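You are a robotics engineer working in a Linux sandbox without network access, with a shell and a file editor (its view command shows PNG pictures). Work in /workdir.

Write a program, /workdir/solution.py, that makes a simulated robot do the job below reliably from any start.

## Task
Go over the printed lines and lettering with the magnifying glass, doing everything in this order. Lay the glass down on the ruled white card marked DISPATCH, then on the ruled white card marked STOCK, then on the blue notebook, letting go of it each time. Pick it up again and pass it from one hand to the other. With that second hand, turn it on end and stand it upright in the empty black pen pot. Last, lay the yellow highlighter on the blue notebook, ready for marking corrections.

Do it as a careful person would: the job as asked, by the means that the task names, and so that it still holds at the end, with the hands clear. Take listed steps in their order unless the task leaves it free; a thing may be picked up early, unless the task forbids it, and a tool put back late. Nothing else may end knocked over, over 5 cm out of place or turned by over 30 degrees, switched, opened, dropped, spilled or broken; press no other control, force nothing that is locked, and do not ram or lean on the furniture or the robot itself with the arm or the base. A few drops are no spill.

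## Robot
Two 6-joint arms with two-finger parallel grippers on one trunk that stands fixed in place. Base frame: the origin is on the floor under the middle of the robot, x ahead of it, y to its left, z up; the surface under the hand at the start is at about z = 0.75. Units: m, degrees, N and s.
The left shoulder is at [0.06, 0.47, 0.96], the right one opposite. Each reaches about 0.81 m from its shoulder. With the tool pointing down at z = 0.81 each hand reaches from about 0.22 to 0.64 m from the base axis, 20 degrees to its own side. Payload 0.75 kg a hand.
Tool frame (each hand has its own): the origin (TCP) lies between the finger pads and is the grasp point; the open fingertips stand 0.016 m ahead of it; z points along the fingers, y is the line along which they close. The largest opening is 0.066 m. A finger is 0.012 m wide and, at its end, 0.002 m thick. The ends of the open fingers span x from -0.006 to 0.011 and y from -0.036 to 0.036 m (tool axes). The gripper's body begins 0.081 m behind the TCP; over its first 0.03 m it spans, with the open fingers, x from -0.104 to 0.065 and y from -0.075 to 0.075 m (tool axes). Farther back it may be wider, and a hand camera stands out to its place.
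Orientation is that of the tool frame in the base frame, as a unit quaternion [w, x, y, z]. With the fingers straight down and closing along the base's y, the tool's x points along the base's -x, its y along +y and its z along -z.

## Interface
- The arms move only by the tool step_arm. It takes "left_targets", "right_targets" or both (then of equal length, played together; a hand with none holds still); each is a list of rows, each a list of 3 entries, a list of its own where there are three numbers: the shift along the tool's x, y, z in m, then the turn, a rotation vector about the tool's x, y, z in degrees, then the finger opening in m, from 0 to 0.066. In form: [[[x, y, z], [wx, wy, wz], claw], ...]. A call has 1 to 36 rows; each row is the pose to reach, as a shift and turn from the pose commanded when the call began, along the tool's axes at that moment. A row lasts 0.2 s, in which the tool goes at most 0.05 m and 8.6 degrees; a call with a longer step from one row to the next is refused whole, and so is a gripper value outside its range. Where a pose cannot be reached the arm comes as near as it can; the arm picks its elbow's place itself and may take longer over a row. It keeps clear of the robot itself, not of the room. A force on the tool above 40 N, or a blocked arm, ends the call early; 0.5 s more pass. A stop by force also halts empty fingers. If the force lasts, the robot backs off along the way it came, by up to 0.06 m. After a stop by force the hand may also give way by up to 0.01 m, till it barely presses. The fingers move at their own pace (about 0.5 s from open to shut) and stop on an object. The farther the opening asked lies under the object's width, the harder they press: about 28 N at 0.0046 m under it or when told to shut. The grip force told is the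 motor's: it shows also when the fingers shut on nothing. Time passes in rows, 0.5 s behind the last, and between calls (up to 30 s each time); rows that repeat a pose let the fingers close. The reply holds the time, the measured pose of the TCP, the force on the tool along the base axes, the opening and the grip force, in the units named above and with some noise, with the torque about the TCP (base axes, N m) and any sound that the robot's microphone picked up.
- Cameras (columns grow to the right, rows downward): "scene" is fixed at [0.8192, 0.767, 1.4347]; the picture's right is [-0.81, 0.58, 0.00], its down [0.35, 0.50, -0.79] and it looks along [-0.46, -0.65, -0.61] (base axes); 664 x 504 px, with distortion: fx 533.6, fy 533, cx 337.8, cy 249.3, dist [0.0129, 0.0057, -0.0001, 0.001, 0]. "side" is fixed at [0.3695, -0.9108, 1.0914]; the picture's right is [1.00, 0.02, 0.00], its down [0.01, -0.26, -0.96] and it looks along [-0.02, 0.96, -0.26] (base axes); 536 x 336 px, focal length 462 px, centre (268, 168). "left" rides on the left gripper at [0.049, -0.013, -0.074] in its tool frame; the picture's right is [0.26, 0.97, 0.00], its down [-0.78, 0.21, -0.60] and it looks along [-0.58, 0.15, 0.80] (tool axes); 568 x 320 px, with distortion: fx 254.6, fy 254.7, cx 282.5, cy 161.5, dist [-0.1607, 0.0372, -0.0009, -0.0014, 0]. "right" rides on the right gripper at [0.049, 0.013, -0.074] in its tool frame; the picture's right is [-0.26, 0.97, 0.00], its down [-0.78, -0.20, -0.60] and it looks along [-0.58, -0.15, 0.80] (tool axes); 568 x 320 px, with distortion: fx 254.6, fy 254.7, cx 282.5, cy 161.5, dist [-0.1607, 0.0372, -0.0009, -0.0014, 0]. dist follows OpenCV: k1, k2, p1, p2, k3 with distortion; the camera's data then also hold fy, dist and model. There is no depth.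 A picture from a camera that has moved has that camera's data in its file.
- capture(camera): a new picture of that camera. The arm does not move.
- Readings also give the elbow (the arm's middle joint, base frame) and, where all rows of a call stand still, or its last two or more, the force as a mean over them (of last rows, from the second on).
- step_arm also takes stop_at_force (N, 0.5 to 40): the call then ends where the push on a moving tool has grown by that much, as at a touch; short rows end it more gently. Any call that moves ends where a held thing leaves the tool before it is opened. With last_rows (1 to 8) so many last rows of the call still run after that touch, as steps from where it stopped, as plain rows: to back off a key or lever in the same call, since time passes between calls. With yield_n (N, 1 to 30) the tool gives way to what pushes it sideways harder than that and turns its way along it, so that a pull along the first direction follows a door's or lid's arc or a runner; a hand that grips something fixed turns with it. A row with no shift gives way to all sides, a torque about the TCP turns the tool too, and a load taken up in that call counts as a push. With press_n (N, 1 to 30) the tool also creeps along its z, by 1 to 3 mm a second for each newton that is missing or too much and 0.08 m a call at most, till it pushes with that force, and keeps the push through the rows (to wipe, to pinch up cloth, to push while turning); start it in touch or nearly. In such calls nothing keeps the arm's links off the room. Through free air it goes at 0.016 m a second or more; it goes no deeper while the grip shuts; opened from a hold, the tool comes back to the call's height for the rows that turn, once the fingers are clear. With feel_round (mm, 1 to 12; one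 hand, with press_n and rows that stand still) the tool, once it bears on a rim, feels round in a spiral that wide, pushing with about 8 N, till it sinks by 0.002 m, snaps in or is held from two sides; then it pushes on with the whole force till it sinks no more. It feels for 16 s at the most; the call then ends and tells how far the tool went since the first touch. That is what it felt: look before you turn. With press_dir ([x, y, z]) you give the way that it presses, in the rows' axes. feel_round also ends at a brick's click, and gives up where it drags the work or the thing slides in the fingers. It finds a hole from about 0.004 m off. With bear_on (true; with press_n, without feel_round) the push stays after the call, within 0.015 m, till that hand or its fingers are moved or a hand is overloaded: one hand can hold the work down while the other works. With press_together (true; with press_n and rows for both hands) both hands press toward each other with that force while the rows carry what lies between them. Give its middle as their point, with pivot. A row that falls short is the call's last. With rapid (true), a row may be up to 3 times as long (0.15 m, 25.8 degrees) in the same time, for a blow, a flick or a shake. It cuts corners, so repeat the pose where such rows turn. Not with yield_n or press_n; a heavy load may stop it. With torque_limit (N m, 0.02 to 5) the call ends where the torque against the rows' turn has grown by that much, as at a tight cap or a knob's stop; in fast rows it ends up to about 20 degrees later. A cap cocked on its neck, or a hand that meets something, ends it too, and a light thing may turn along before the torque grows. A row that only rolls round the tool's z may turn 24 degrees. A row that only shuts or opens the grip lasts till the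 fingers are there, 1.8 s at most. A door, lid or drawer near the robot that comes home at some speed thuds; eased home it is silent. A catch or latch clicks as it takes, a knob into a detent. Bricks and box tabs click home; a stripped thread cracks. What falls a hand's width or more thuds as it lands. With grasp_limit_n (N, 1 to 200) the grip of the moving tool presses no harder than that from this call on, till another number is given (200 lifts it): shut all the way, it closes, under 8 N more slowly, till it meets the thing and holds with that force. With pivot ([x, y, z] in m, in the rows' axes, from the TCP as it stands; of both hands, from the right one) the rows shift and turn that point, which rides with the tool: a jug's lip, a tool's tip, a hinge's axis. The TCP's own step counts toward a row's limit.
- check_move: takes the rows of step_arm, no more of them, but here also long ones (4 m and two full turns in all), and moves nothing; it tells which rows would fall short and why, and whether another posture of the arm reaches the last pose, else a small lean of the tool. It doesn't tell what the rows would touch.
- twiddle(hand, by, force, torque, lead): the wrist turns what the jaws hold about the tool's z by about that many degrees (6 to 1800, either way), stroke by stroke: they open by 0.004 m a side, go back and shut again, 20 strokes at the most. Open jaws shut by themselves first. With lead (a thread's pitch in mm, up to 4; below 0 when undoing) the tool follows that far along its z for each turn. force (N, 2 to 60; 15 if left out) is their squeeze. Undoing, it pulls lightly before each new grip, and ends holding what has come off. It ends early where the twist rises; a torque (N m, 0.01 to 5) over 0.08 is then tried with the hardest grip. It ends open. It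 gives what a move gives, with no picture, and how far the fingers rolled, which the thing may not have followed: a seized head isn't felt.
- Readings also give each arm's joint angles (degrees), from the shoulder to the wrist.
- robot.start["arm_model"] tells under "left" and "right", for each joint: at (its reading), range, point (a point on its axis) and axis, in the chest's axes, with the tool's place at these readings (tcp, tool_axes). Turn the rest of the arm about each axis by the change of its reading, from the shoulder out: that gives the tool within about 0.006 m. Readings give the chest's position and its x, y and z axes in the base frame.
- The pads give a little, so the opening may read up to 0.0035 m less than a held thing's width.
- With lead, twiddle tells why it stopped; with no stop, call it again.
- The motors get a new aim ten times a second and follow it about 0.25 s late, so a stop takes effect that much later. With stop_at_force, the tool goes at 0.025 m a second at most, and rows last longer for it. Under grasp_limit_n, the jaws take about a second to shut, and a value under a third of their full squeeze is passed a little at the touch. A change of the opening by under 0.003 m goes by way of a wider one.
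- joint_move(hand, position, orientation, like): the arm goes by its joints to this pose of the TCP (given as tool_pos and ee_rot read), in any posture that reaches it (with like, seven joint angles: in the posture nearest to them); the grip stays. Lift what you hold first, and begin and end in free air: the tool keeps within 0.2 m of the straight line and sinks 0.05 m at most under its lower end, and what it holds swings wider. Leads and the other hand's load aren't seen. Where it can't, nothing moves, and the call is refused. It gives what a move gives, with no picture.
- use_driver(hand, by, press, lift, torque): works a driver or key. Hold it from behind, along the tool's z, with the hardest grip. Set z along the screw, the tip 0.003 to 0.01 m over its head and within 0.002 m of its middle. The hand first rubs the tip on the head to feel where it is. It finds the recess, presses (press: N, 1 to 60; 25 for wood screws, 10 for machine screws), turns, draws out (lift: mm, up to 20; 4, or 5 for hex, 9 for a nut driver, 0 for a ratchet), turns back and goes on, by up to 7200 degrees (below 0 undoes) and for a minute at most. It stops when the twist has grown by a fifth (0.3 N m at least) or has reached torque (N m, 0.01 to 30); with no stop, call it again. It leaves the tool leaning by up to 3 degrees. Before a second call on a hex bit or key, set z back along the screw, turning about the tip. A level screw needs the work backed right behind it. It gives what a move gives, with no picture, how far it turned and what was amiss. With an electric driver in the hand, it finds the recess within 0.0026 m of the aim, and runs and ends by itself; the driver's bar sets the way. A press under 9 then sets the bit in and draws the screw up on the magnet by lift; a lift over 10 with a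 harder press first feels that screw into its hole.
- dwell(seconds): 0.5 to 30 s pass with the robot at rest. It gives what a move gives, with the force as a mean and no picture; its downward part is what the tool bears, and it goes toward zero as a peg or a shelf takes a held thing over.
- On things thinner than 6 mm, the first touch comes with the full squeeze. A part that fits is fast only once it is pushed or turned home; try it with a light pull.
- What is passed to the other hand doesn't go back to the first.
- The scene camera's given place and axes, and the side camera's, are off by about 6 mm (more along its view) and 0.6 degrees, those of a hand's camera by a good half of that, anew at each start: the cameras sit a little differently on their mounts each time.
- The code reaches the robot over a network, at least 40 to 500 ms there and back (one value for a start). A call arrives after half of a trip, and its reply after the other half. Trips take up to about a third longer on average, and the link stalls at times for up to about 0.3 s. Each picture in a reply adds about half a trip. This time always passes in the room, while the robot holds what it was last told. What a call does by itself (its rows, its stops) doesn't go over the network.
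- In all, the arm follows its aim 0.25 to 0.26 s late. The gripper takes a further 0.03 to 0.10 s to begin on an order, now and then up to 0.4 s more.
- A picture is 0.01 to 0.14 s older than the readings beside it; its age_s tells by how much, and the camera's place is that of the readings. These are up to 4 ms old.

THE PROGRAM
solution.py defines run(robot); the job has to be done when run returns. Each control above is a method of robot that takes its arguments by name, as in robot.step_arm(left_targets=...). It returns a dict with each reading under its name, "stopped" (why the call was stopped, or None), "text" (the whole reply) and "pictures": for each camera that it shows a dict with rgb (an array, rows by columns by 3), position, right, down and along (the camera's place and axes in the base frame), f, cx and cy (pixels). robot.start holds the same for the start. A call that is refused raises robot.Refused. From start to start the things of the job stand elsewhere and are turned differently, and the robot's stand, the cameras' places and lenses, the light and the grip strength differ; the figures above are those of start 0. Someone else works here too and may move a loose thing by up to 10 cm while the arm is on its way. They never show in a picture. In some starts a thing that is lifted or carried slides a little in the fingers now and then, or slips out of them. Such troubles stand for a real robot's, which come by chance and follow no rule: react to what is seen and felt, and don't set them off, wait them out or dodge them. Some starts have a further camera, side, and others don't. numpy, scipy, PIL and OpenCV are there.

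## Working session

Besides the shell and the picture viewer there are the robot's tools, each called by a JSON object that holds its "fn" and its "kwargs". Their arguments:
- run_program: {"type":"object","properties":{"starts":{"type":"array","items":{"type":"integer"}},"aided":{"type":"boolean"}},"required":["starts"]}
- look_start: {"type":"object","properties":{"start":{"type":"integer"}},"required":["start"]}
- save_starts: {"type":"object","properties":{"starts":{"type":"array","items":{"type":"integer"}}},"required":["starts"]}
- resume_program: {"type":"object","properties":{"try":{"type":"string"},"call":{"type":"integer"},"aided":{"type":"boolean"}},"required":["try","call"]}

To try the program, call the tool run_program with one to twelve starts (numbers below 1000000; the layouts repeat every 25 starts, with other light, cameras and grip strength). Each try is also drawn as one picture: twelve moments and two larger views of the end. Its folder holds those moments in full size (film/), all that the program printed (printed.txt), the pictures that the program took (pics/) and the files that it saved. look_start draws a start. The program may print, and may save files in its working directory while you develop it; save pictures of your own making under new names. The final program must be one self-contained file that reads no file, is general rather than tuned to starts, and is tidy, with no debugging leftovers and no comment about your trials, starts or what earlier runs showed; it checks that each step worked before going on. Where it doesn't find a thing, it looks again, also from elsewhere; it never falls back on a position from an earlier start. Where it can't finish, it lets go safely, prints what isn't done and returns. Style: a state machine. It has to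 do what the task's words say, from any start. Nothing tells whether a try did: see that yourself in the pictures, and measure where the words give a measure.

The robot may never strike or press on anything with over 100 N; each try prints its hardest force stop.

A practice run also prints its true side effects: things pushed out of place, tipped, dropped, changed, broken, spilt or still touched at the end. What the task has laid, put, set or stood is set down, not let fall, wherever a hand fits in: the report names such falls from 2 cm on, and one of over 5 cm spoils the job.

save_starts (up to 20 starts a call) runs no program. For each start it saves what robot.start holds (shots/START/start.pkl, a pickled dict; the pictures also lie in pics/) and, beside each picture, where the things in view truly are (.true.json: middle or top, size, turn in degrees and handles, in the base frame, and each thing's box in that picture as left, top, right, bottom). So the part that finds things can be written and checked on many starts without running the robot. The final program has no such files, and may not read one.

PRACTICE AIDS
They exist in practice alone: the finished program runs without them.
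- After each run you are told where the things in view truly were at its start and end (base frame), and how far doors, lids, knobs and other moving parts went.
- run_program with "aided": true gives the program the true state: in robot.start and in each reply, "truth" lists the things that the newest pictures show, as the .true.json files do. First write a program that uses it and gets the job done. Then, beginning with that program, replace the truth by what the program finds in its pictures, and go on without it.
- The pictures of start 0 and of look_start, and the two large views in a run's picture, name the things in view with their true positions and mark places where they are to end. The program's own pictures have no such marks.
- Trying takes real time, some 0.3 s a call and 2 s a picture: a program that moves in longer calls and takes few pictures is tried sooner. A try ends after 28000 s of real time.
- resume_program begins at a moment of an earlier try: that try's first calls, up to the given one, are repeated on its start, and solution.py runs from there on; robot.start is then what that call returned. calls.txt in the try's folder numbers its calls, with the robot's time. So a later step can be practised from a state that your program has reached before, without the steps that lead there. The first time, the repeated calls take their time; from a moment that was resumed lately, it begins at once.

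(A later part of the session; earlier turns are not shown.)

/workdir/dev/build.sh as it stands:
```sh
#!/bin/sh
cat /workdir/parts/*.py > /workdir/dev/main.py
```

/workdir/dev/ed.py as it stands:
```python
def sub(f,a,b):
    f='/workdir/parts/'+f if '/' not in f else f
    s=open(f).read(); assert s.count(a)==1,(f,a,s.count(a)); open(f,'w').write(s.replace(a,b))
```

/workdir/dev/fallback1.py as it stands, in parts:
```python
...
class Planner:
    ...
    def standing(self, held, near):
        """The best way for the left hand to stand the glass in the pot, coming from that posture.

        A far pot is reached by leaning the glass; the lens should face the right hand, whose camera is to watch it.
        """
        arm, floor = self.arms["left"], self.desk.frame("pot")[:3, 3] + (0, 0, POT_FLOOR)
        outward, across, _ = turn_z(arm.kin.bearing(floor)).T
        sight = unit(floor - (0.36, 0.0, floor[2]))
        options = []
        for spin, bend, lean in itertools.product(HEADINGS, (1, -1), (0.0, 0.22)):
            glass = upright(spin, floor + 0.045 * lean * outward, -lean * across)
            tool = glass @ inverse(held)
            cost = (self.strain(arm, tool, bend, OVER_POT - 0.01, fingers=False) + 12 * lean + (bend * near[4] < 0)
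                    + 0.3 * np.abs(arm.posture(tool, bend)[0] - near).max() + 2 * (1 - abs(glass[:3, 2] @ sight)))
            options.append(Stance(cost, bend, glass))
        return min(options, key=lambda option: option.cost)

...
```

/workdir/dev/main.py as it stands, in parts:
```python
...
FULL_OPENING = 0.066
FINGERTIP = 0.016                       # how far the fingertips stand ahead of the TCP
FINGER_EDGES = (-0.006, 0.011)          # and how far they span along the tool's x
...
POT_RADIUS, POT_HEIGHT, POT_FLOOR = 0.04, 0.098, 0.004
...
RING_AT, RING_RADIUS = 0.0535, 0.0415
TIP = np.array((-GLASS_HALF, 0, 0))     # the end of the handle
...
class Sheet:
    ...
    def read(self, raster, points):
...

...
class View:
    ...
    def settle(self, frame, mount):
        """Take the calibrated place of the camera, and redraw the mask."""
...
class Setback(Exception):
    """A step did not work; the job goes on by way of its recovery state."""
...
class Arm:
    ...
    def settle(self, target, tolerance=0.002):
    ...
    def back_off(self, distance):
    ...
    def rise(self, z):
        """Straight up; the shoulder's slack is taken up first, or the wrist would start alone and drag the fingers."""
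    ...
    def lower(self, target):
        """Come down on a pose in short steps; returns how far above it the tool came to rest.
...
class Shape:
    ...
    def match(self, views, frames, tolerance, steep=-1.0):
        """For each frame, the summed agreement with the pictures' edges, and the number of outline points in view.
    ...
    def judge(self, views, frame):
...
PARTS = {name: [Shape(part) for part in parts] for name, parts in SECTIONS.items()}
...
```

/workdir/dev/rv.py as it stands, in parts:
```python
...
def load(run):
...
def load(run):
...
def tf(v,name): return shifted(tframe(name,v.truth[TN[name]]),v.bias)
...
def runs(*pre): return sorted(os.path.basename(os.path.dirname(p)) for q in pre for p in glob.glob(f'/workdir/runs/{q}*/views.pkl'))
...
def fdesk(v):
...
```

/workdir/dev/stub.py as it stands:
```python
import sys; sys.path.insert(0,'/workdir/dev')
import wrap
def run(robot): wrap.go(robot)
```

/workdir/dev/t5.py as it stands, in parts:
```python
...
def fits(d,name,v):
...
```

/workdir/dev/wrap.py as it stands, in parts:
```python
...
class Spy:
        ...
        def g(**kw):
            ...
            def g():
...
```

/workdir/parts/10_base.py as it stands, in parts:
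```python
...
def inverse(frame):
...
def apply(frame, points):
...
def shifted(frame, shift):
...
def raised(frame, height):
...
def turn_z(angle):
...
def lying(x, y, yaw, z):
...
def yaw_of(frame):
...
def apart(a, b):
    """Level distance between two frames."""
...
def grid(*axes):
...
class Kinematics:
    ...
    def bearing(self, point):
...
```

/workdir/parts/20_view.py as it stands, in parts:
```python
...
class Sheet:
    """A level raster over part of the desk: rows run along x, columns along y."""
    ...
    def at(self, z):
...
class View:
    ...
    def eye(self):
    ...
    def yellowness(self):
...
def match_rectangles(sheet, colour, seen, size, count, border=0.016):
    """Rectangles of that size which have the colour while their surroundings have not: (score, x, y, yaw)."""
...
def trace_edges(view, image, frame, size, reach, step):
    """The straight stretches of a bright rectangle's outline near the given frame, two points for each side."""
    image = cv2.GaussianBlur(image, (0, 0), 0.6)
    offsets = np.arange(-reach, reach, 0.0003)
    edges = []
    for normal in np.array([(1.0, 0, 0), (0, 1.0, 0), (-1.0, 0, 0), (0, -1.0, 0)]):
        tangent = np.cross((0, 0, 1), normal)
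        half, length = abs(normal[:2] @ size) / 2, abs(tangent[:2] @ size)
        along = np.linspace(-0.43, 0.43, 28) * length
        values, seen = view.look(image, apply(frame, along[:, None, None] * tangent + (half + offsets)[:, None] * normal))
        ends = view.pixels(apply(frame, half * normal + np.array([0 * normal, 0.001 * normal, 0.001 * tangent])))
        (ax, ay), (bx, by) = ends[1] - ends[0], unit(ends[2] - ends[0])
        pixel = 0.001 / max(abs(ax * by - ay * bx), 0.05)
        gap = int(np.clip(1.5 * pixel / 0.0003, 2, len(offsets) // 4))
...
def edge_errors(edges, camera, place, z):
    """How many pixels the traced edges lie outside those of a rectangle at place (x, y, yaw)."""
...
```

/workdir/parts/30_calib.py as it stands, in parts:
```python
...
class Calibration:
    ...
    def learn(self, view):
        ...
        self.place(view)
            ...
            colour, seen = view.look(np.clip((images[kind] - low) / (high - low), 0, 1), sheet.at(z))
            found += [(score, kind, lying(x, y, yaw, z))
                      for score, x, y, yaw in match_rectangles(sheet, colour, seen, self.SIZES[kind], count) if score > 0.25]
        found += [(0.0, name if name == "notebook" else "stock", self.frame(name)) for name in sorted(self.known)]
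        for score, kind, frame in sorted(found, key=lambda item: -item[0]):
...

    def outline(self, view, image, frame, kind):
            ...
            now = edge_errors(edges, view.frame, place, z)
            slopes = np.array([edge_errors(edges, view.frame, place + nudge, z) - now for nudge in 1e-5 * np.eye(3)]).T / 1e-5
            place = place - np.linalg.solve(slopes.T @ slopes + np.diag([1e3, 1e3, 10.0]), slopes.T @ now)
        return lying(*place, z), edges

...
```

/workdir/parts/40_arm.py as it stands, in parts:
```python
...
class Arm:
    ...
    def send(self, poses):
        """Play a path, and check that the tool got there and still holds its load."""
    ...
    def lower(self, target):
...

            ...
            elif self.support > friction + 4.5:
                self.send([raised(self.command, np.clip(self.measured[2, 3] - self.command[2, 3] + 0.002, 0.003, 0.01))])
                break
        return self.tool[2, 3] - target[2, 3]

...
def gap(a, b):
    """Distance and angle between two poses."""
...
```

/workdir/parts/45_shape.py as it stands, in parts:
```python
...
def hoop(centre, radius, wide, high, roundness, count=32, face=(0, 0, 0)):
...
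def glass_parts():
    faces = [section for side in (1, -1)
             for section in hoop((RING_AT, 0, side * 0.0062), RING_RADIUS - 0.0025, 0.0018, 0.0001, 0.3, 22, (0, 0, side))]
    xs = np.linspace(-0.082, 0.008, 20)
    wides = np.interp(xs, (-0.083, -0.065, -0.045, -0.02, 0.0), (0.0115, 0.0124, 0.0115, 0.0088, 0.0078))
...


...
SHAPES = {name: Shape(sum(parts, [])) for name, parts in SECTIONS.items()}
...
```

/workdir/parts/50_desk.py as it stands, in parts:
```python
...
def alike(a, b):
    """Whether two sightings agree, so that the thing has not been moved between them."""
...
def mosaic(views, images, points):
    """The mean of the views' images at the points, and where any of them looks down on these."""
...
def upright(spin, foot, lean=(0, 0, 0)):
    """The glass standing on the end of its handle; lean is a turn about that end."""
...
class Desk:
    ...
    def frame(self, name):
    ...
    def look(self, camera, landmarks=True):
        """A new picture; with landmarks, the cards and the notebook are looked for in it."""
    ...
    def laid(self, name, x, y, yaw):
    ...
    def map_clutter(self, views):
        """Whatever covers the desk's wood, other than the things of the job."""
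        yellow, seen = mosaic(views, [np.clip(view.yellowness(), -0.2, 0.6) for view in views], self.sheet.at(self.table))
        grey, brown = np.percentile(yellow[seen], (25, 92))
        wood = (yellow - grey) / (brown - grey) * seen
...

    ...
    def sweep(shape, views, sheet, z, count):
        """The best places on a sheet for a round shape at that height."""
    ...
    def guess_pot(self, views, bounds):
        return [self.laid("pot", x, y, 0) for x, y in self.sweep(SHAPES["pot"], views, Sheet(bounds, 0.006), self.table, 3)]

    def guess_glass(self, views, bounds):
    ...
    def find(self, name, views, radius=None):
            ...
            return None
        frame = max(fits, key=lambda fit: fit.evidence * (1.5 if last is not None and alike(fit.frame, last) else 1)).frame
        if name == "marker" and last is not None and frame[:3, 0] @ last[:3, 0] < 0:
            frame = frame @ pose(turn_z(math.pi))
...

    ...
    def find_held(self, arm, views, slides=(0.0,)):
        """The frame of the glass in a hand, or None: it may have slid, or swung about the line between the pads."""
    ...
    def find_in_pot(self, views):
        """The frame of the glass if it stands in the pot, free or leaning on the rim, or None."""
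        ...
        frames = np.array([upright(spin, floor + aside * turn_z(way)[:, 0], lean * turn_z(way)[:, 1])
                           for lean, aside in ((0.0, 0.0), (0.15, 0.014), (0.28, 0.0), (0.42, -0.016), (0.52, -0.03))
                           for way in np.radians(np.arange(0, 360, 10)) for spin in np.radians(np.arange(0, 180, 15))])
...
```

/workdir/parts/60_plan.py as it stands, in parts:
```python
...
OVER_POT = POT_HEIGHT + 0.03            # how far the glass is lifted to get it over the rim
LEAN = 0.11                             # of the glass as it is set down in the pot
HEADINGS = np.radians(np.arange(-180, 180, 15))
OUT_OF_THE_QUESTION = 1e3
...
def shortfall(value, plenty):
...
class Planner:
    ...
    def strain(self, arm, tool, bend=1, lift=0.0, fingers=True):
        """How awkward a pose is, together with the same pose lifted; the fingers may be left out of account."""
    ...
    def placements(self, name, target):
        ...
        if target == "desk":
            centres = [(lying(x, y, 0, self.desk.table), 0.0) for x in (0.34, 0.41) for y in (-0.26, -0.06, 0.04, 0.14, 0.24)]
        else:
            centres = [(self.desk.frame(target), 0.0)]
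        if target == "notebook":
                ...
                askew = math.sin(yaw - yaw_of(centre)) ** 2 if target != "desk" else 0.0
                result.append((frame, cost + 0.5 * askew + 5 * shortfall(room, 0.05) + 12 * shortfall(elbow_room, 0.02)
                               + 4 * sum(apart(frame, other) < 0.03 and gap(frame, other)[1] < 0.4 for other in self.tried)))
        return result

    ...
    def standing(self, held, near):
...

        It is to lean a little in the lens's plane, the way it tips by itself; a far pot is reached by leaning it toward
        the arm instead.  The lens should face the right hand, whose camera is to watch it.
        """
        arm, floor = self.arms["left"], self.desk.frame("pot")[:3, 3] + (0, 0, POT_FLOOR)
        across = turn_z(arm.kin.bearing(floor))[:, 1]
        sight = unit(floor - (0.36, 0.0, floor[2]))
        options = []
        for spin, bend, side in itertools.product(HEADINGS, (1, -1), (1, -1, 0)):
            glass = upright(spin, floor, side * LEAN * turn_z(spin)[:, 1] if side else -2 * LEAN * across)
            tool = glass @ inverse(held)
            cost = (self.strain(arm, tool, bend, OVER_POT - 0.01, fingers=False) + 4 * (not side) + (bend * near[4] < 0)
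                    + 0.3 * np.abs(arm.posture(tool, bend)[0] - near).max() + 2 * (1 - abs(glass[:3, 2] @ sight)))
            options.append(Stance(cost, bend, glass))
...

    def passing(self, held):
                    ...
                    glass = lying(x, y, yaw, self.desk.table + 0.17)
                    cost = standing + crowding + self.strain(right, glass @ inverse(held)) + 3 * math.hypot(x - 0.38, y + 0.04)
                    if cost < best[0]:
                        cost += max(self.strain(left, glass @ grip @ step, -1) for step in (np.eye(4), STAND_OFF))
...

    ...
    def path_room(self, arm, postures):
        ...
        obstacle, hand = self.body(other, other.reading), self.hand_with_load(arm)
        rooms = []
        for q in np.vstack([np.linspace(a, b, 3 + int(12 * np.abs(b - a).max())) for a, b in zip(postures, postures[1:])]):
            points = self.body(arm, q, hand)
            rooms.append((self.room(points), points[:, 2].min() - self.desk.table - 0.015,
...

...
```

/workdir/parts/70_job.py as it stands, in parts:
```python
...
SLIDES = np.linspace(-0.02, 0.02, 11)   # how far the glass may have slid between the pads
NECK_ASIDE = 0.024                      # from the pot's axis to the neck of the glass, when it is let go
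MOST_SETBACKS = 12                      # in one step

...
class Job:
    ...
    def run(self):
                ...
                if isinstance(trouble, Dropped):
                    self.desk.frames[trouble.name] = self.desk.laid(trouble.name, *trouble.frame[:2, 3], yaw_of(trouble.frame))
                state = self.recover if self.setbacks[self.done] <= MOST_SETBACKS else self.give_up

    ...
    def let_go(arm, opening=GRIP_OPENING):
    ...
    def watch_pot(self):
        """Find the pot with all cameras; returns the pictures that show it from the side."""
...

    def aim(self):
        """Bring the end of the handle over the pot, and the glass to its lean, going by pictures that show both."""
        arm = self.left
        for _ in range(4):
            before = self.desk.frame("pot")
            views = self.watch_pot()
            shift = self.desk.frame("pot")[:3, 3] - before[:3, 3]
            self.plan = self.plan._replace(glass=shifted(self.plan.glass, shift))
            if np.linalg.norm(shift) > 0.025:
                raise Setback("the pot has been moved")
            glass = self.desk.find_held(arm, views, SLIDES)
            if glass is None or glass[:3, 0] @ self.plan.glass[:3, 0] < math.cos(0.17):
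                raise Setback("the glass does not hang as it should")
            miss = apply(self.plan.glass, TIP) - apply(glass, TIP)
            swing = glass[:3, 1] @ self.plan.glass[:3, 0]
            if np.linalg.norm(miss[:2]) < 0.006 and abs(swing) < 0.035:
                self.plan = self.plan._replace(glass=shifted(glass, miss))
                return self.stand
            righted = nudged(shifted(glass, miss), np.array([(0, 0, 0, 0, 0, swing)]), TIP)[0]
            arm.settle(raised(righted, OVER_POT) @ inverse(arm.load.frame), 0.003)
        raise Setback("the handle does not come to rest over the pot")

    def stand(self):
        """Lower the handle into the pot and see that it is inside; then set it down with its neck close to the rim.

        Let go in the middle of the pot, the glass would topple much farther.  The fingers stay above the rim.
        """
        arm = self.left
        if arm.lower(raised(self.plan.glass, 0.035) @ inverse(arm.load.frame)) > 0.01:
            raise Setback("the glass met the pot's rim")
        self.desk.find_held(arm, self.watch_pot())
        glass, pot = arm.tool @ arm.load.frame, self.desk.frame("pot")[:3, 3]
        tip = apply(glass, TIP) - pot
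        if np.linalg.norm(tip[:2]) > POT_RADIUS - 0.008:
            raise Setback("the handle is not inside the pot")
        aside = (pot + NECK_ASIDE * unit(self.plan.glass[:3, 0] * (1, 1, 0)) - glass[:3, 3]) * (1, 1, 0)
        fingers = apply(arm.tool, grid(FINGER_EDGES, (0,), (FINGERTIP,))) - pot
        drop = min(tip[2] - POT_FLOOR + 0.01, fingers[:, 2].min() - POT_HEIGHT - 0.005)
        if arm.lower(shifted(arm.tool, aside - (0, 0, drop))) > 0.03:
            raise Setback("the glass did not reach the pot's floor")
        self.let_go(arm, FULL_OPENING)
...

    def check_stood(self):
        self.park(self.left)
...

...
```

```bash
cd /workdir; sed -n '/^stand/,/^locate/p' runs/031_start212/log.txt | cut -c1-150; awk '$1>=164 && $1<=180' runs/031_start212/trace.txt | cut -c1-120; sed -n '165,182p' runs/031_start212/calls.txt; grep -E "^1(7[0-9]) " runs/031_start212/texts.txt | grep -o "^[0-9]* [a-z_]*\|left_grip_width: [0-9.]*\|left_contact_force: [^|]*" | paste - - - 
```

```text
stand done=3 call=152 t=285 cpu=86
   lower left 105.7/6 97.1/4 83.5/5 78.7/6 62.7/6 47.4/6 31.0/5 15.1/6 5.1/6 -0.5/5 err [ 0.2 -0.3 -0.5] 0.1 q [  -2   32   75 -135  -48  114]
   look 34 left 
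   look 35 right 
   look 36 scene 
   find pot [667.8 369.1 749.5] err [-0.2  1.1 -0.5  0. ] 
   held prior tip [3.6 1.8 3.5] ring [4.1 4.  3.4] tilt 90 | fit tip [ 0.9 -1.5 -0.9] ring [ 2.4  2.3 -1.1] tilt 90 w 0.0122
   lower left 23.1/4 9.2/6 8.5/7 8.0/9 8.0/14 8.1/7 err [0.4 0.  8.1] 0.5 q [  -3   33   80 -130  -45  106]
   claw left 0.0124 -> 0.0179
check_stood done=3 call=176 t=317 cpu=89
   look 37 left 
   look 38 right 
   look 39 scene 
   find pot [667.9 368.4 749.7] err [-0.1  0.4 -0.3  0. ] 
   inpot tip [ 0.4 -1.8 -1. ] ring [ 2.7  0.6 -1. ] tilt 91 LEAN 25 way 135 normal -45 foot [ 14.1 -10.1]
locate done=4 call=182 t=324 cpu=92
166 left 4 cmd [650.4 395.3 946.1] lag [0.4 1.2 7.5] [-0.1 -0.8  0.2] q [  -3.2   32.2   78.1 -132.3  -47.1  109.5] qc [
167 left 3 cmd [649.9 396.4 930. ] lag [0.2 0.7 5.3] [-0.1 -0.7  0.2] q [  -3.4   33.1   79.5 -130.4  -45.6  106.3] qc [
168 left 1 cmd [649.6 396.  925.8] lag [-0.8  0.1  1.8] [ 0.2 -0.3 -0.1] q [  -3.4   33.1   79.8 -129.7  -45.1  105.8] q
169 left 2 cmd [648.6 395.3 917.3] lag [-2.5 -0.6 -6.2] [ 0.6  0.4 -0.6] q [  -3.4   33.1   80.  -129.2  -44.6  105.4] q
170 left 2 cmd [646.9 394.6 909.2] lag [ -4.3  -1.1 -14.2] [ 0.9  1.3 -0.9] q [  -3.3   33.1   80.  -129.1  -44.5  105.2
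171 left 1 cmd [646.9 394.6 919.2] lag [-2.9 -0.7 -4.3] [ 0.5  0.8 -0.4] q [  -3.3   33.1   79.9 -129.8  -45.1  105.5] q
174 left 5 cmd [613.3 430.3 969.2] lag [-0.6 -0.2 23.9] [ 0.2 -2.2 -0.2] q [  -7.8   26.6   85.4 -132.4  -50.9  105.8] q
175 left 1 cmd [616.2 430.7 971.4] lag [ 2.4 -0.1 26.1] [ 0.2 -2.8  0. ] q [  -7.9   26.5   85.5 -132.5  -50.8  105.5] q
176 left 5 cmd [ 616.3  430.5 1045.4] lag [ 0.8 -1.1 31.5] [ 0.2 -3.  -0.1] q [  -7.9   23.1   77.3 -138.4  -59.2  115.8
177 left 8 cmd [ 646.1  489.7 1210.6] lag [-10.5   1.4  22.9] [ 0.1 -2.2  0.6] q [ -8.4   9.7  88.2 -82.7 -20.4  67. ] q
179 left 14 cmd [ 356.8  519.3 1052. ] lag [-3.6 -0.8  7.6] [ 0.1 -0.9 -0.1] q [ -9.5 -10.9 105.1   0.   84.8  -5.1] qc 
165 300.9 s capture
166 304.6 s step_arm
167 305.9 s step_arm
168 306.8 s step_arm
169 307.9 s step_arm
170 308.9 s step_arm
171 309.8 s step_arm
172 311.0 s step_arm
173 312.7 s step_arm
174 314.4 s step_arm
175 315.2 s step_arm
176 316.9 s step_arm
177 319.2 s step_arm
178 320.8 s joint_move
179 324.3 s step_arm
180 324.4 s capture
181 324.7 s capture
182 324.9 s capture
170 step_arm	left_contact_force: [0.4, 1.5, 14.3] 	left_grip_width: 0.0122
171 step_arm	left_contact_force: [-6.9, -1.0, 7.3] 	left_grip_width: 0.0124
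172 step_arm	left_contact_force: [2.3, -0.3, 3.8] 	left_grip_width: 0.0179
173 step_arm	left_contact_force: [5.0, -0.3, 5.0] 	left_grip_width: 0.0659
174 step_arm	left_contact_force: [19.9, 2.4, -2.5] 	left_grip_width: 0.0659
175 step_arm	left_contact_force: [8.0, 1.5, -4.6] 	left_grip_width: 0.0659
176 step_arm	left_contact_force: [-2.9, -0.7, -9.3] 	left_grip_width: 0.0659
177 step_arm	left_contact_force: [18.7, 2.9, 2.1] 	left_grip_width: 0.0659
178 joint_move	left_contact_force: [9.1, 1.4, 2.4] 	left_grip_width: 0.0659
179 step_arm	left_contact_force: [14.5, 1.9, 5.5] 	left_grip_width: 0.0659
```

```bash
cd /workdir; cat > solution.py <<'EOF'
import numpy as np
def run(robot):
    def tell(r):
        r=robot.capture(camera='right')
        t={x['name']:x for x in r['truth']}; g=t['magnifying glass']; c=np.array(g['centre']); h=np.array(g['handles'][0]); p=np.array(t['pen pot']['centre'])
        x=(c-h)/np.linalg.norm(c-h)
        print(round(r['time'],1),'w',r['left_grip_width'],'lean',np.degrees(np.arccos(x[2])).round(),'c',((c-p)*1000).round(),'foot',((c-0.095*x-p)*1000).round(),g['tilt'])
    tell(0)
    for w in (0.018,):
        tell(robot.step_arm(left_targets=[[[0,0,0],[0,0,0],w]]))
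    for i in range(8): tell(0)
    for i in range(3): robot.dwell(seconds=2); tell(0)
EOF
```

```text
(no output)
```

{"fn": "resume_program", "kwargs": {"try": "031_start212", "call": 171, "aided": true}}

```text
start 212: the program crashed; ended at 309 s after 1 calls; force stops 0; side effects: magnifier is still touched; picture: runs/032_start212/film.png
truly, at the start (base frame, m): magnifying glass middle [0.307, 0.215, 0.759], turned 44.0 degrees; dispatch card middle [0.594, 0.247, 0.75], turned 100.0 degrees; index card middle [0.376, 0.399, 0.75], turned 154.0 degrees; notebook middle [0.322, -0.064, 0.756], turned -26.0 degrees; pen pot middle [0.668, 0.368, 0.799], turned 177.0 degrees; highlighter middle [0.404, -0.242, 0.758], turned -9.0 degrees; letter scale tare button middle [0.529, -0.02, 0.769], slid to -0.0 (shut 0.0, open 0.002); letter scale middle [0.615, 0.035, 0.759], turned -90.0 degrees
truly, at the end (base frame, m): magnifying glass middle [0.652, 0.387, 0.848], turned 140.0 degrees; dispatch card middle [0.594, 0.247, 0.75], turned 100.0 degrees; index card middle [0.376, 0.399, 0.75], turned 154.0 degrees; notebook middle [0.322, -0.064, 0.756], turned -26.0 degrees; pen pot middle [0.668, 0.368, 0.799], turned 177.0 degrees; highlighter middle [0.404, -0.242, 0.758], turned -9.0 degrees; letter scale tare button middle [0.529, -0.02, 0.769], slid to -0.0 (shut 0.0, open 0.002); strip of staples middle [0.697, 0.224, 0.753], turned -90.0 degrees; strip of staples middle [0.711, 0.224, 0.753], turned -90.0 degrees; open staple box middle [0.705, 0.21, 0.755], turned -90.0 degrees; strip of staples middle [0.702, 0.197, 0.753], turned -90.0 degrees; letter scale middle [0.615, 0.035, 0.759], turned -90.0 degrees; air mail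 envelope middle [0.78, 0.673, 0.752]; ink pad middle [0.835, 0.13, 0.758], turned -90.0 degrees; letter tray middle [0.685, -0.2, 0.782], turned -90.0 degrees; rubber stamp middle [0.785, 0.015, 0.789], turned -78.0 degrees
truly, parts that move: letter scale tare button slides from 0 (shut) to 2 (open) mm: -0 at the start, -0 to -0 on the way, -0 at the end; socket switch turns from -7 (shut) to 7 (open) degrees: -7 at the start, -7 to -7 on the way, -7 at the end
Traceback (most recent call last):
  File "solution.py", line 8, in run
    tell(0)
    ~~~~^^^
  File "solution.py", line 7, in tell
    print(round(r['time'],1),'w',r['left_grip_width'],'lean',np.degrees(np.arccos(x[2])).round(),'c',((c-p)*1000).round(),'foot',((c-0.095*x-p)*1000).round(),g['tilt'])
                ~^^^^^^^^
KeyError: 'time'
```

```bash
cd /workdir; sed -i "s/print(round(r\['time'\],1),'w',r\['left_grip_width'\],/print(r['text'][:12],/" solution.py
```

```text
(no output)
```

{"fn": "resume_program", "kwargs": {"try": "031_start212", "call": 171, "aided": true}}

```text
start 212: the program ran to its end; ended at 321 s after 17 calls; force stops 0; side effects: none; picture: runs/033_start212/film.png
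truly, at the start (base frame, m): magnifying glass middle [0.307, 0.215, 0.759], turned 44.0 degrees; dispatch card middle [0.594, 0.247, 0.75], turned 100.0 degrees; index card middle [0.376, 0.399, 0.75], turned 154.0 degrees; notebook middle [0.322, -0.064, 0.756], turned -26.0 degrees; pen pot middle [0.668, 0.368, 0.799], turned 177.0 degrees; highlighter middle [0.404, -0.242, 0.758], turned -9.0 degrees; letter scale tare button middle [0.529, -0.02, 0.769], slid to -0.0 (shut 0.0, open 0.002); letter scale middle [0.615, 0.035, 0.759], turned -90.0 degrees
truly, at the end (base frame, m): magnifying glass middle [0.653, 0.384, 0.842], turned 134.0 degrees; dispatch card middle [0.594, 0.247, 0.75], turned 100.0 degrees; index card middle [0.376, 0.399, 0.75], turned 154.0 degrees; notebook middle [0.322, -0.064, 0.756], turned -26.0 degrees; pen pot middle [0.668, 0.368, 0.799], turned 177.0 degrees; highlighter middle [0.404, -0.242, 0.758], turned -9.0 degrees; letter scale tare button middle [0.529, -0.02, 0.769], slid to -0.0 (shut 0.0, open 0.002); strip of staples middle [0.697, 0.224, 0.753], turned -90.0 degrees; strip of staples middle [0.711, 0.224, 0.753], turned -90.0 degrees; open staple box middle [0.705, 0.21, 0.755], turned -90.0 degrees; strip of staples middle [0.702, 0.197, 0.753], turned -90.0 degrees; letter scale middle [0.615, 0.035, 0.759], turned -90.0 degrees; air mail envelope middle [0.78, 0.673, 0.752]; ink pad middle [0.835, 0.13, 0.758], turned -90.0 degrees; letter tray middle [0.685, -0.2, 0.782], turned -90.0 degrees; rubber stamp middle [0.785, 0.015, 0.789], turned -78.0 degrees
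truly, parts that move: letter scale tare button slides from 0 (shut) to 2 (open) mm: -0 at the start, -0 to -0 on the way, -0 at the end
taken lean 7.0 c [-16.  19.  49.] foot [ -6.  13. -45.] 91
taken lean 24.0 c [-15.  16.  43.] foot [ 13. -12. -44.] 91
taken lean 24.0 c [-15.  16.  43.] foot [ 13. -12. -44.] 91
taken lean 24.0 c [-15.  16.  43.] foot [ 13. -12. -44.] 91
taken lean 24.0 c [-15.  16.  43.] foot [ 13. -12. -44.] 91
taken lean 24.0 c [-15.  16.  43.] foot [ 13. -12. -44.] 91
taken lean 24.0 c [-15.  16.  43.] foot [ 13. -12. -44.] 91
taken lean 24.0 c [-15.  16.  43.] foot [ 13. -12. -44.] 91
taken lean 24.0 c [-15.  16.  43.] foot [ 13. -12. -44.] 91
taken lean 24.0 c [-15.  16.  43.] foot [ 13. -12. -44.] 91
taken lean 24.0 c [-15.  16.  43.] foot [ 13. -12. -44.] 91
taken lean 24.0 c [-15.  16.  43.] foot [ 13. -12. -44.] 91
taken lean 24.0 c [-15.  16.  43.] foot [ 13. -12. -44.] 91
```

```bash
cd /workdir; tail -16 runs/033_start212/calls.txt; cat runs/033_start212/printed.txt
```

```text
173 310.2 s step_arm
174 310.4 s capture
175 310.6 s capture
176 310.8 s capture
177 311.0 s capture
178 311.3 s capture
179 311.5 s capture
180 311.7 s capture
181 311.9 s capture
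182 312.1 s capture
183 314.9 s dwell
184 315.0 s capture
185 317.8 s dwell
186 317.9 s capture
187 320.6 s dwell
188 320.8 s capture
taken lean 7.0 c [-16.  19.  49.] foot [ -6.  13. -45.] 91
taken lean 24.0 c [-15.  16.  43.] foot [ 13. -12. -44.] 91
taken lean 24.0 c [-15.  16.  43.] foot [ 13. -12. -44.] 91
taken lean 24.0 c [-15.  16.  43.] foot [ 13. -12. -44.] 91
taken lean 24.0 c [-15.  16.  43.] foot [ 13. -12. -44.] 91
taken lean 24.0 c [-15.  16.  43.] foot [ 13. -12. -44.] 91
taken lean 24.0 c [-15.  16.  43.] foot [ 13. -12. -44.] 91
taken lean 24.0 c [-15.  16.  43.] foot [ 13. -12. -44.] 91
taken lean 24.0 c [-15.  16.  43.] foot [ 13. -12. -44.] 91
taken lean 24.0 c [-15.  16.  43.] foot [ 13. -12. -44.] 91
taken lean 24.0 c [-15.  16.  43.] foot [ 13. -12. -44.] 91
taken lean 24.0 c [-15.  16.  43.] foot [ 13. -12. -44.] 91
taken lean 24.0 c [-15.  16.  43.] foot [ 13. -12. -44.] 91
```

```bash
cd /workdir/dev; cat > /tmp/e.py <<'EOF'
from ed import sub
f='/workdir/parts/70_job.py'; s=open(f).read()
a=s.index('    def aim(self):'); b=s.index('    def check_stood(self):')
s=s[:a]+'''    def aim(self):
        """Bring the end of the handle over the pot, going by pictures that show both."""
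        arm = self.left
        for _ in range(4):
            before = self.desk.frame("pot")
            views = self.watch_pot()
            shift = self.desk.frame("pot")[:3, 3] - before[:3, 3]
            self.plan = self.plan._replace(glass=shifted(self.plan.glass, shift))
            if np.linalg.norm(shift) > 0.025:
                raise Setback("the pot has been moved")
            glass = self.desk.find_held(arm, views, SLIDES)
            if glass is None or glass[:3, 0] @ self.plan.glass[:3, 0] < math.cos(0.17):
                raise Setback("the glass does not hang as it should")
            miss = apply(self.plan.glass, TIP) - apply(glass, TIP)
            if np.linalg.norm(miss[:2]) < 0.006:
                self.plan = self.plan._replace(glass=shifted(glass, miss))
                return self.stand
            arm.settle(shifted(arm.tool, miss + (0, 0, OVER_POT)), 0.003)
        raise Setback("the handle does not come to rest over the pot")

    def stand(self):
        """Lower the handle into the pot, see that it is inside, and set it down with the fingers above the rim."""
        arm = self.left
        if arm.lower(raised(self.plan.glass, 0.035) @ inverse(arm.load.frame)) > 0.01:
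            raise Setback("the glass met the pot's rim")
        self.desk.find_held(arm, self.watch_pot())
        pot = self.desk.frame("pot")[:3, 3]
        tip = apply(arm.tool @ arm.load.frame, TIP) - pot
        if np.linalg.norm(tip[:2]) > POT_RADIUS - 0.008:
            raise Setback("the handle is not inside the pot")
        fingers = apply(arm.tool, grid(FINGER_EDGES, (0,), (FINGERTIP,))) - pot
        drop = min(tip[2] - POT_FLOOR + 0.01, fingers[:, 2].min() - POT_HEIGHT - 0.005)
        if arm.lower(raised(arm.tool, -drop)) > 0.03:
            raise Setback("the glass did not reach the pot's floor")
        self.let_go(arm, FULL_OPENING)
        self.desk.glass_in_pot = True
        arm.back_off(0.07)
        arm.rise(self.desk.table + 0.27)
        return self.check_stood

'''+s[b:]
open(f,'w').write(s)
sub('70_job.py','''NECK_ASIDE = 0.024                      # from the pot's axis to the neck of the glass, when it is let go
''','')
sub('50_desk.py','(0.15, 0.014), (0.28, 0.0)','(0.22, 0.0)')
sub('60_plan.py','''        It is to lean a little in the lens's plane, the way it tips by itself; a far pot is reached by leaning it toward
        the arm instead.  The lens should face the right hand, whose camera is to watch it.
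''','''        A far pot is reached by leaning the glass; the lens should face the right hand, whose camera is to watch it.
''')
sub('60_plan.py','''        for spin, bend, side in itertools.product(HEADINGS, (1, -1), (1, -1, 0)):
            glass = upright(spin, floor, side * LEAN * turn_z(spin)[:, 1] if side else -2 * LEAN * across)
            tool = glass @ inverse(held)
            cost = (self.strain(arm, tool, bend, OVER_POT - 0.01, fingers=False) + 4 * (not side) + (bend * near[4] < 0)
''','''        for spin, bend, lean in itertools.product(HEADINGS, (1, -1), (0.0, 0.22)):
            glass = upright(spin, floor + 0.045 * lean * outward, -lean * across)
            tool = glass @ inverse(held)
            cost = (self.strain(arm, tool, bend, OVER_POT - 0.01, fingers=False) + 12 * lean + (bend * near[4] < 0)
''')
sub('60_plan.py','''        across = turn_z(arm.kin.bearing(floor))[:, 1]
''','''        outward, across, _ = turn_z(arm.kin.bearing(floor)).T
''')
sub('60_plan.py','''LEAN = 0.11                             # of the glass as it is set down in the pot
''','')
EOF
python3 - < /tmp/e.py; sh build.sh; cp stub.py ../solution.py
cat > /tmp/s.py <<'EOF'
from rv import *
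import time
for r in runs('029_','028_start2','031_'):
    A=load(r); V=[v for v in A if v.state=='check_stood'][1:3]; d=fdesk(V[0]); d.frames['pot']=A[A.index(V[-1])+1].known['pot']
    t=time.time(); f=d.find_in_pot(V); g=tf(V[-1],'glass')
    if f is None: print(r,None); continue
    ring=PARTS['glass'][0].judge(V,f)
    print(r,'lean',round(np.degrees(np.arccos(g[2,0]))),round(np.degrees(np.arccos(f[2,0]))),'q',round(ring.quality,2),round(ring.evidence),round(time.time()-t,1))
EOF
python3 - < /tmp/s.py
```

```text
028_start2 lean 29 27 q 0.48 77 1.4
029_start200 lean 23 25 q 0.56 93 1.5
029_start201 lean 24 25 q 0.49 80 1.4
029_start202 lean 25 24 q 0.47 76 1.8
029_start203 lean 25 25 q 0.6 77 1.6
029_start204 lean 24 24 q 0.49 80 1.4
029_start205 lean 2 1 q 0.45 72 1.2
029_start206 lean 1 1 q 0.47 76 1.8
029_start207 lean 23 25 q 0.6 103 1.5
029_start208 lean 0 1 q 0.5 82 1.4
029_start209 lean 24 25 q 0.54 91 1.4
029_start210 lean 2 1 q 0.52 86 1.7
029_start211 lean 1 0 q 0.48 78 1.9
031_start212 lean 25 25 q 0.47 63 1.5
031_start213 lean 24 23 q 0.44 38 1.2
031_start214 lean 24 24 q 0.41 57 1.8
031_start218 lean 24 25 q 0.44 61 1.9
```

```bash
cd /workdir; for d in runs/01[7-9]_start* runs/02[0-9]_start* runs/03[01]_start*; do [ -f $d/log.txt ] || continue; python3 - $d <<'EOF'
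import sys,re
L=open(sys.argv[1]+'/log.txt').read().split('\n'); st='';fault=False
for i,l in enumerate(L):
    if re.match(r'[a-z_]+ done',l): st=l.split()[0]+' '+l.split()[1]
    if 'FAULT' in l: fault=True
    if 'slipped' in l:
        nxt=[x for x in L[i:i+14] if 'find glass' in x or 'find marker' in x]
        if not fault: print(sys.argv[1][5:],st,l[19:50],'|',L[i-1][:34].strip(),'|',nxt[0][7:110] if nxt else '')
        fault=False
EOF
done
```

```text
017_start16 grasp done=1 glass slipped out of the left h | stop: 72 stopped in row 5 (left |  glass [598.4 169.5 760. ] err [2.4 1.5 1.  0.3] 
018_start19 grasp done=1 glass slipped out of the left h | stop: 68 stopped in row 5 (left |  glass [494.2 220.5 757.6] err [ 4.2 -5.5 -1.4 -0.1] 
018_start19 grasp done=1 glass slipped out of the left h | stop: 85 stopped in row 5 (left |  glass [487.3 225.7 757. ] err [ 5.3 -6.3 -2.  -1. ] 
018_start19 grasp done=1 glass slipped out of the left h | stop: 102 stopped in row 5 (lef |  glass [478.2 235.  756.9] err [ 5.2 -6.  -2.1 -0.4] 
018_start19 grasp done=1 glass slipped out of the left h | claw left 0.05 -> 0.0169 |  glass [463.5 240.3 757.7] err [ 5.5 -4.7 -1.3 -0.5] 
018_start21 grasp done=0 glass slipped out of the left h | claw left 0.05 -> 0.0168 |  glass [331.3  98.4 756.7] err [ 0.3  1.4 -2.3 -0.6] 
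025_start130 carry done=2 glass slipped out of the left h | carry done=2 call=97 t=225 cpu=87 |  glass None err None ([0.288, 0.126, 0.759], 0)
025_start133 grasp done=2 glass slipped out of the left h | stop: 102 stopped in row 1 (lef |  glass [383.4 337.4 760.8] err [ 5.4 -2.6  1.8  0. ] 
025_start133 grasp done=2 glass slipped out of the left h | stop: 119 stopped in row 5 (lef |  glass [378.5 336.7 761.9] err [ 5.5 -2.3  2.9  0.3] 
025_start136 grasp done=0 glass slipped out of the left h | stop: 43 stopped in row 5 (left |  glass [320.1 137.4 758.4] err [ 0.1 -1.6 -0.6 -0.5] 
026_start137 carry done=2 glass slipped out of the left h | stop: 100 stopped in row 11 (le |  glass [381.4 308.  759.2] err [-1.6 -7.   0.2  4.5] 
026_start139 grasp done=3 glass slipped out of the right  | stop: 129 stopped in row 5 (rig |  glass [ 335.1 -125.2  772.1] err [-2.9 -1.2  0.1 -0.8] 
028_start0 grasp done=0 glass slipped out of the left h | stop: 41 stopped in row 5 (left |  glass [333.1 119.4 759. ] err [-4.9 -0.6  0.   0.3] 
028_start2 grasp done=1 glass slipped out of the left h | claw left 0.0497 -> 0.0165 |  glass [448.7 201.3 759.5] err [0.7 0.3 0.5 0.5] 
029_start207 grasp done=2 glass slipped out of the left h | stop: 94 stopped in row 5 (left |  glass [437.6 276.7 758.3] err [-3.4  2.7 -0.7  0.4] 
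031_start218 grasp done=3 glass slipped out of the right  | claw right 0.05 -> 0.0165 |  glass [ 432.7 -117.2  772.2] err [-3.3 -3.2  0.2 -0.4] 
```

```bash
cd /workdir; sed -n '/^grasp done=0/,/^carry done=2/p' runs/029_start209/log.txt | cut -c1-190; python3 - <<'EOF'
import glob,re,numpy as np
out=[]
for d in sorted(glob.glob('/workdir/runs/0[23][4-9]_start*')+glob.glob('/workdir/runs/03[01]_start*')):
    try: L=open(d+'/log.txt').read()
    except: continue
    for n in ('dispatch card','index card','notebook'):
        m=re.findall(r'! moved '+n+r' (\[.*?\]) \S+ -> (\[.*?\])',L)
        if m: out.append((round(1000*np.linalg.norm(np.subtract(eval(m[0][0]),eval(m[-1][1])))),n,d[-12:]))
print(sorted(out)[::-1][:14])
EOF
```

```text
grasp done=0 call=31 t=81 cpu=36
   look 14 left ds
   find glass [333.7  43.2 757.8] err [-8.3 -2.8 -1.2 -1. ] 
   lower left 48.1/4 31.4/4 18.4/6 5.6/6 -2.1/6 err [-1.1  2.7 -2.1] 0.4 q [ 62  42  86 -15  49  74]
   claw left 0.0501 -> 0.0171
carry done=0 call=42 t=102 cpu=38
   look 15 left d
   look 16 scene ns
   find pot [487.3 382.  749.4] err [-2.7 -7.  -0.6  0. ] 
lay done=0 call=47 t=108 cpu=40
   lower left 47.4/6 31.0/5 14.2/4 3.8/3 2.9/4 -0.0/7 err [ 0.  -0.2 -0. ] 0.4 q [ 25  58  54   6  59 -34]
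   claw left 0.0171 -> 0.0236
check_laid done=0 call=58 t=124 cpu=40
   ! moved dispatch card [0.608, 0.189, 0.75] -123.0 -> [0.6, 0.184, 0.75] -123.0
   look 17 left d
   find glass [598.5 185.6 756.7] err [-5.5 -7.4 -2.3 -1. ] 
choose_grip done=1 call=60 t=126 cpu=42
   grip left [ 40.7   0.  -91.4] 1 ['stock', 'notebook']
grasp done=1 call=60 t=126 cpu=42
   look 18 left d
   find glass [598.8 186.1 757.1] err [-5.2 -6.9 -1.9 -1. ] 
   lower left 32.9/5 19.7/5 7.0/6 -1.2/5 err [-1.5  0.1 -1.2] 0.3 q [ 22  52  67  19  45 -47]
   claw left 0.0502 -> 0.0172
carry done=1 call=72 t=146 cpu=44
   ! moved dispatch card [0.6, 0.184, 0.75] -123.0 -> [0.594, 0.179, 0.75] -123.0
   look 19 left 
   look 20 scene dns
   find pot [487.6 382.7 749.9] err [-2.4 -6.3 -0.1  0. ] 
lay done=1 call=78 t=156 cpu=46
   lower left 54.7/5 37.4/6 21.1/6 4.9/5 -0.5/7 err [-1.4  2.6 -0.5] 0.8 q [ 45  24 126 -36  44 138]
   claw left 0.0172 -> 0.0232
check_laid done=1 call=87 t=172 cpu=46
   look 21 left s
   find glass [336.5 319.5 756.8] err [-2.5 -5.5 -2.2  0. ] 
choose_grip done=2 call=89 t=175 cpu=48
   grip left [ 40.7   0.  -91.4] 1 ['notebook']
grasp done=2 call=89 t=175 cpu=48
   look 22 left 
   find glass [334.9 320.  757.3] err [-4.1 -5.  -1.7 -0.3] 
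   lower left 41.7/6 24.8/6 10.2/7 4.2/6 -0.0/7 err [-1.   1.6 -0. ] 0.4 q [ 44  24 126 -36  43 138]
   claw left 0.0501 -> 0.0172
carry done=2 call=101 t=195 cpu=50
[(22, 'dispatch card', '025_start130'), (17, 'dispatch card', '029_start209'), (13, 'dispatch card', 's/028_start2'), (12, 'notebook', 's/027_start2'), (10, 'notebook', '029_start200'), (9, 'index card', 's/027_start1'), (9, 'dispatch card', 's/028_start5'), (9, 'dispatch card', 's/027_start5'), (8, 'dispatch card', '026_start139'), (8, 'dispatch card', '025_start133'), (7, 'notebook', 's/027_start6'), (7, 'dispatch card', '029_start208'), (6, 'notebook', 's/028_start5'), (6, 'dispatch card', 's/027_start1')]
```

```bash
cd /workdir/dev; awk 'length>120{print FILENAME":"FNR": "length}' ../parts/*.py; python3 - <<'EOF'
import ast,re,collections
s=open('main.py').read(); t=ast.parse(s)
names=set()
for n in ast.walk(t):
    if isinstance(n,(ast.FunctionDef,ast.ClassDef)): names.add(n.name)
    if isinstance(n,ast.Name) and isinstance(n.ctx,ast.Store): names.add(n.id)
    if isinstance(n,ast.Attribute) and isinstance(n.ctx,ast.Store): names.add(n.attr)
    if isinstance(n,ast.arg): names.add(n.arg)
loads=collections.Counter()
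for n in ast.walk(t):
    if isinstance(n,ast.Name) and isinstance(n.ctx,ast.Load): loads[n.id]+=1
    if isinstance(n,ast.Attribute) and isinstance(n.ctx,ast.Load): loads[n.attr]+=1
print([n for n in names if not loads[n]])
for f in ast.walk(t):
    if isinstance(f,ast.FunctionDef):
        st={n.id for n in ast.walk(f) if isinstance(n,ast.Name) and isinstance(n.ctx,ast.Store)}|{a.arg for a in f.args.args}
        ld={n.id for n in ast.walk(f) if isinstance(n,ast.Name) and isinstance(n.ctx,ast.Load)}
        if st-ld-{'_','self'}: print(f.name,st-ld-{'_','self'})
EOF
python3 -m pyflakes main.py 2>&1 | head
```

```text
../parts/20_view.py:198: 122
../parts/30_calib.py:125: 125
../parts/30_calib.py:150: 126
../parts/40_arm.py:152: 121
../parts/45_shape.py:107: 123
../parts/50_desk.py:77: 122
../parts/50_desk.py:115: 124
../parts/50_desk.py:179: 123
../parts/60_plan.py:126: 126
../parts/60_plan.py:141: 125
../parts/60_plan.py:234: 127
../parts/60_plan.py:284: 123
../parts/70_job.py:57: 127
['_']
python3.13: No module named pyflakes
```

```bash
cd /workdir/dev; cat > /tmp/e.py <<'EOF'
from ed import sub
sub('20_view.py','''        values, seen = view.look(image, apply(frame, along[:, None, None] * tangent + (half + offsets)[:, None] * normal))
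''','''        band = along[:, None, None] * tangent + (half + offsets)[:, None] * normal
        values, seen = view.look(image, apply(frame, band))
''')
sub('30_calib.py','''            found += [(score, kind, lying(x, y, yaw, z))
                      for score, x, y, yaw in match_rectangles(sheet, colour, seen, self.SIZES[kind], count) if score > 0.25]
''','''            matches = match_rectangles(sheet, colour, seen, self.SIZES[kind], count)
            found += [(score, kind, lying(x, y, yaw, z)) for score, x, y, yaw in matches if score > 0.25]
''')
sub('30_calib.py','''            slopes = np.array([edge_errors(edges, view.frame, place + nudge, z) - now for nudge in 1e-5 * np.eye(3)]).T / 1e-5
''','''            slopes = np.array([(edge_errors(edges, view.frame, place + nudge, z) - now) / 1e-5
                               for nudge in 1e-5 * np.eye(3)]).T
''')
sub('40_arm.py','''                self.send([raised(self.command, np.clip(self.measured[2, 3] - self.command[2, 3] + 0.002, 0.003, 0.01))])
''','''                relief = np.clip(self.measured[2, 3] - self.command[2, 3] + 0.002, 0.003, 0.01)
                self.send([raised(self.command, relief)])
''')
sub('45_shape.py','''    faces = [section for side in (1, -1)
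             for section in hoop((RING_AT, 0, side * 0.0062), RING_RADIUS - 0.0025, 0.0018, 0.0001, 0.3, 22, (0, 0, side))]
''','''    faces = [section for normal in np.array([(0, 0, 1), (0, 0, -1)])
             for section in hoop((RING_AT, 0, 0) + 0.0062 * normal, RING_RADIUS - 0.0025, 0.0018, 1e-4, 0.3, 22, normal)]
''')
sub('50_desk.py','''        yellow, seen = mosaic(views, [np.clip(view.yellowness(), -0.2, 0.6) for view in views], self.sheet.at(self.table))
''','''        images = [np.clip(view.yellowness(), -0.2, 0.6) for view in views]
        yellow, seen = mosaic(views, images, self.sheet.at(self.table))
''')
sub('50_desk.py','''        return [self.laid("pot", x, y, 0) for x, y in self.sweep(SHAPES["pot"], views, Sheet(bounds, 0.006), self.table, 3)]
''','''        places = self.sweep(SHAPES["pot"], views, Sheet(bounds, 0.006), self.table, 3)
        return [self.laid("pot", x, y, 0) for x, y in places]
''')
sub('50_desk.py','''        frame = max(fits, key=lambda fit: fit.evidence * (1.5 if last is not None and alike(fit.frame, last) else 1)).frame
''','''        odds = [fit.evidence * (1.5 if last is not None and alike(fit.frame, last) else 1) for fit in fits]
        frame = fits[np.argmax(odds)].frame
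''')
sub('60_plan.py','''            centres = [(lying(x, y, 0, self.desk.table), 0.0) for x in (0.34, 0.41) for y in (-0.26, -0.06, 0.04, 0.14, 0.24)]
''','''            centres = [(lying(x, y, 0, self.desk.table), 0.0)
                       for x, y in grid((0.34, 0.41), (-0.26, -0.06, 0.04, 0.14, 0.24))]
''')
sub('60_plan.py','''                result.append((frame, cost + 0.5 * askew + 5 * shortfall(room, 0.05) + 12 * shortfall(elbow_room, 0.02)
                               + 4 * sum(apart(frame, other) < 0.03 and gap(frame, other)[1] < 0.4 for other in self.tried)))
''','''                failures = sum(apart(frame, other) < 0.03 and gap(frame, other)[1] < 0.4 for other in self.tried)
                result.append((frame, cost + 0.5 * askew + 5 * shortfall(room, 0.05) + 12 * shortfall(elbow_room, 0.02)
                               + 4 * failures))
''')
sub('60_plan.py','''                    cost = standing + crowding + self.strain(right, glass @ inverse(held)) + 3 * math.hypot(x - 0.38, y + 0.04)
''','''                    cost = (standing + crowding + self.strain(right, glass @ inverse(held))
                            + 3 * math.hypot(x - 0.38, y + 0.04))
''')
sub('60_plan.py','''        rooms = []
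        for q in np.vstack([np.linspace(a, b, 3 + int(12 * np.abs(b - a).max())) for a, b in zip(postures, postures[1:])]):
''','''        lines = [np.linspace(a, b, 3 + int(12 * np.abs(b - a).max())) for a, b in zip(postures, postures[1:])]
        rooms = []
        for q in np.vstack(lines):
''')
sub('70_job.py','''                    self.desk.frames[trouble.name] = self.desk.laid(trouble.name, *trouble.frame[:2, 3], yaw_of(trouble.frame))
''','''                    name, frame = trouble.name, trouble.frame
                    self.desk.frames[name] = self.desk.laid(name, *frame[:2, 3], yaw_of(frame))
''')
EOF
python3 - < /tmp/e.py; sh build.sh; awk 'length>120{print FILENAME":"FNR": "length}' ../parts/*.py; python3 -c "import main; print('ok')"
```

```text
../parts/45_shape.py:107: 121
ok
```

```bash
cd /workdir/dev; python3 - <<'EOF'
from ed import sub
sub('45_shape.py','''    faces = [section for normal in np.array([(0, 0, 1), (0, 0, -1)])
             for section in hoop((RING_AT, 0, 0) + 0.0062 * normal, RING_RADIUS - 0.0025, 0.0018, 1e-4, 0.3, 22, normal)]
''','''    faces = [section for up in (1, -1)
             for section in hoop((RING_AT, 0, up * 0.0062), RING_RADIUS - 0.0025, 0.0018, 0.0001, 0.3, 22, (0, 0, up))]
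''')
EOF
sh build.sh; awk 'length>120' main.py; cp stub.py ../solution.py; rm -f ../runs/02[89]_start*/views.pkl ../runs/03[01]_start*/views.pkl
```

```text
(no output)
```

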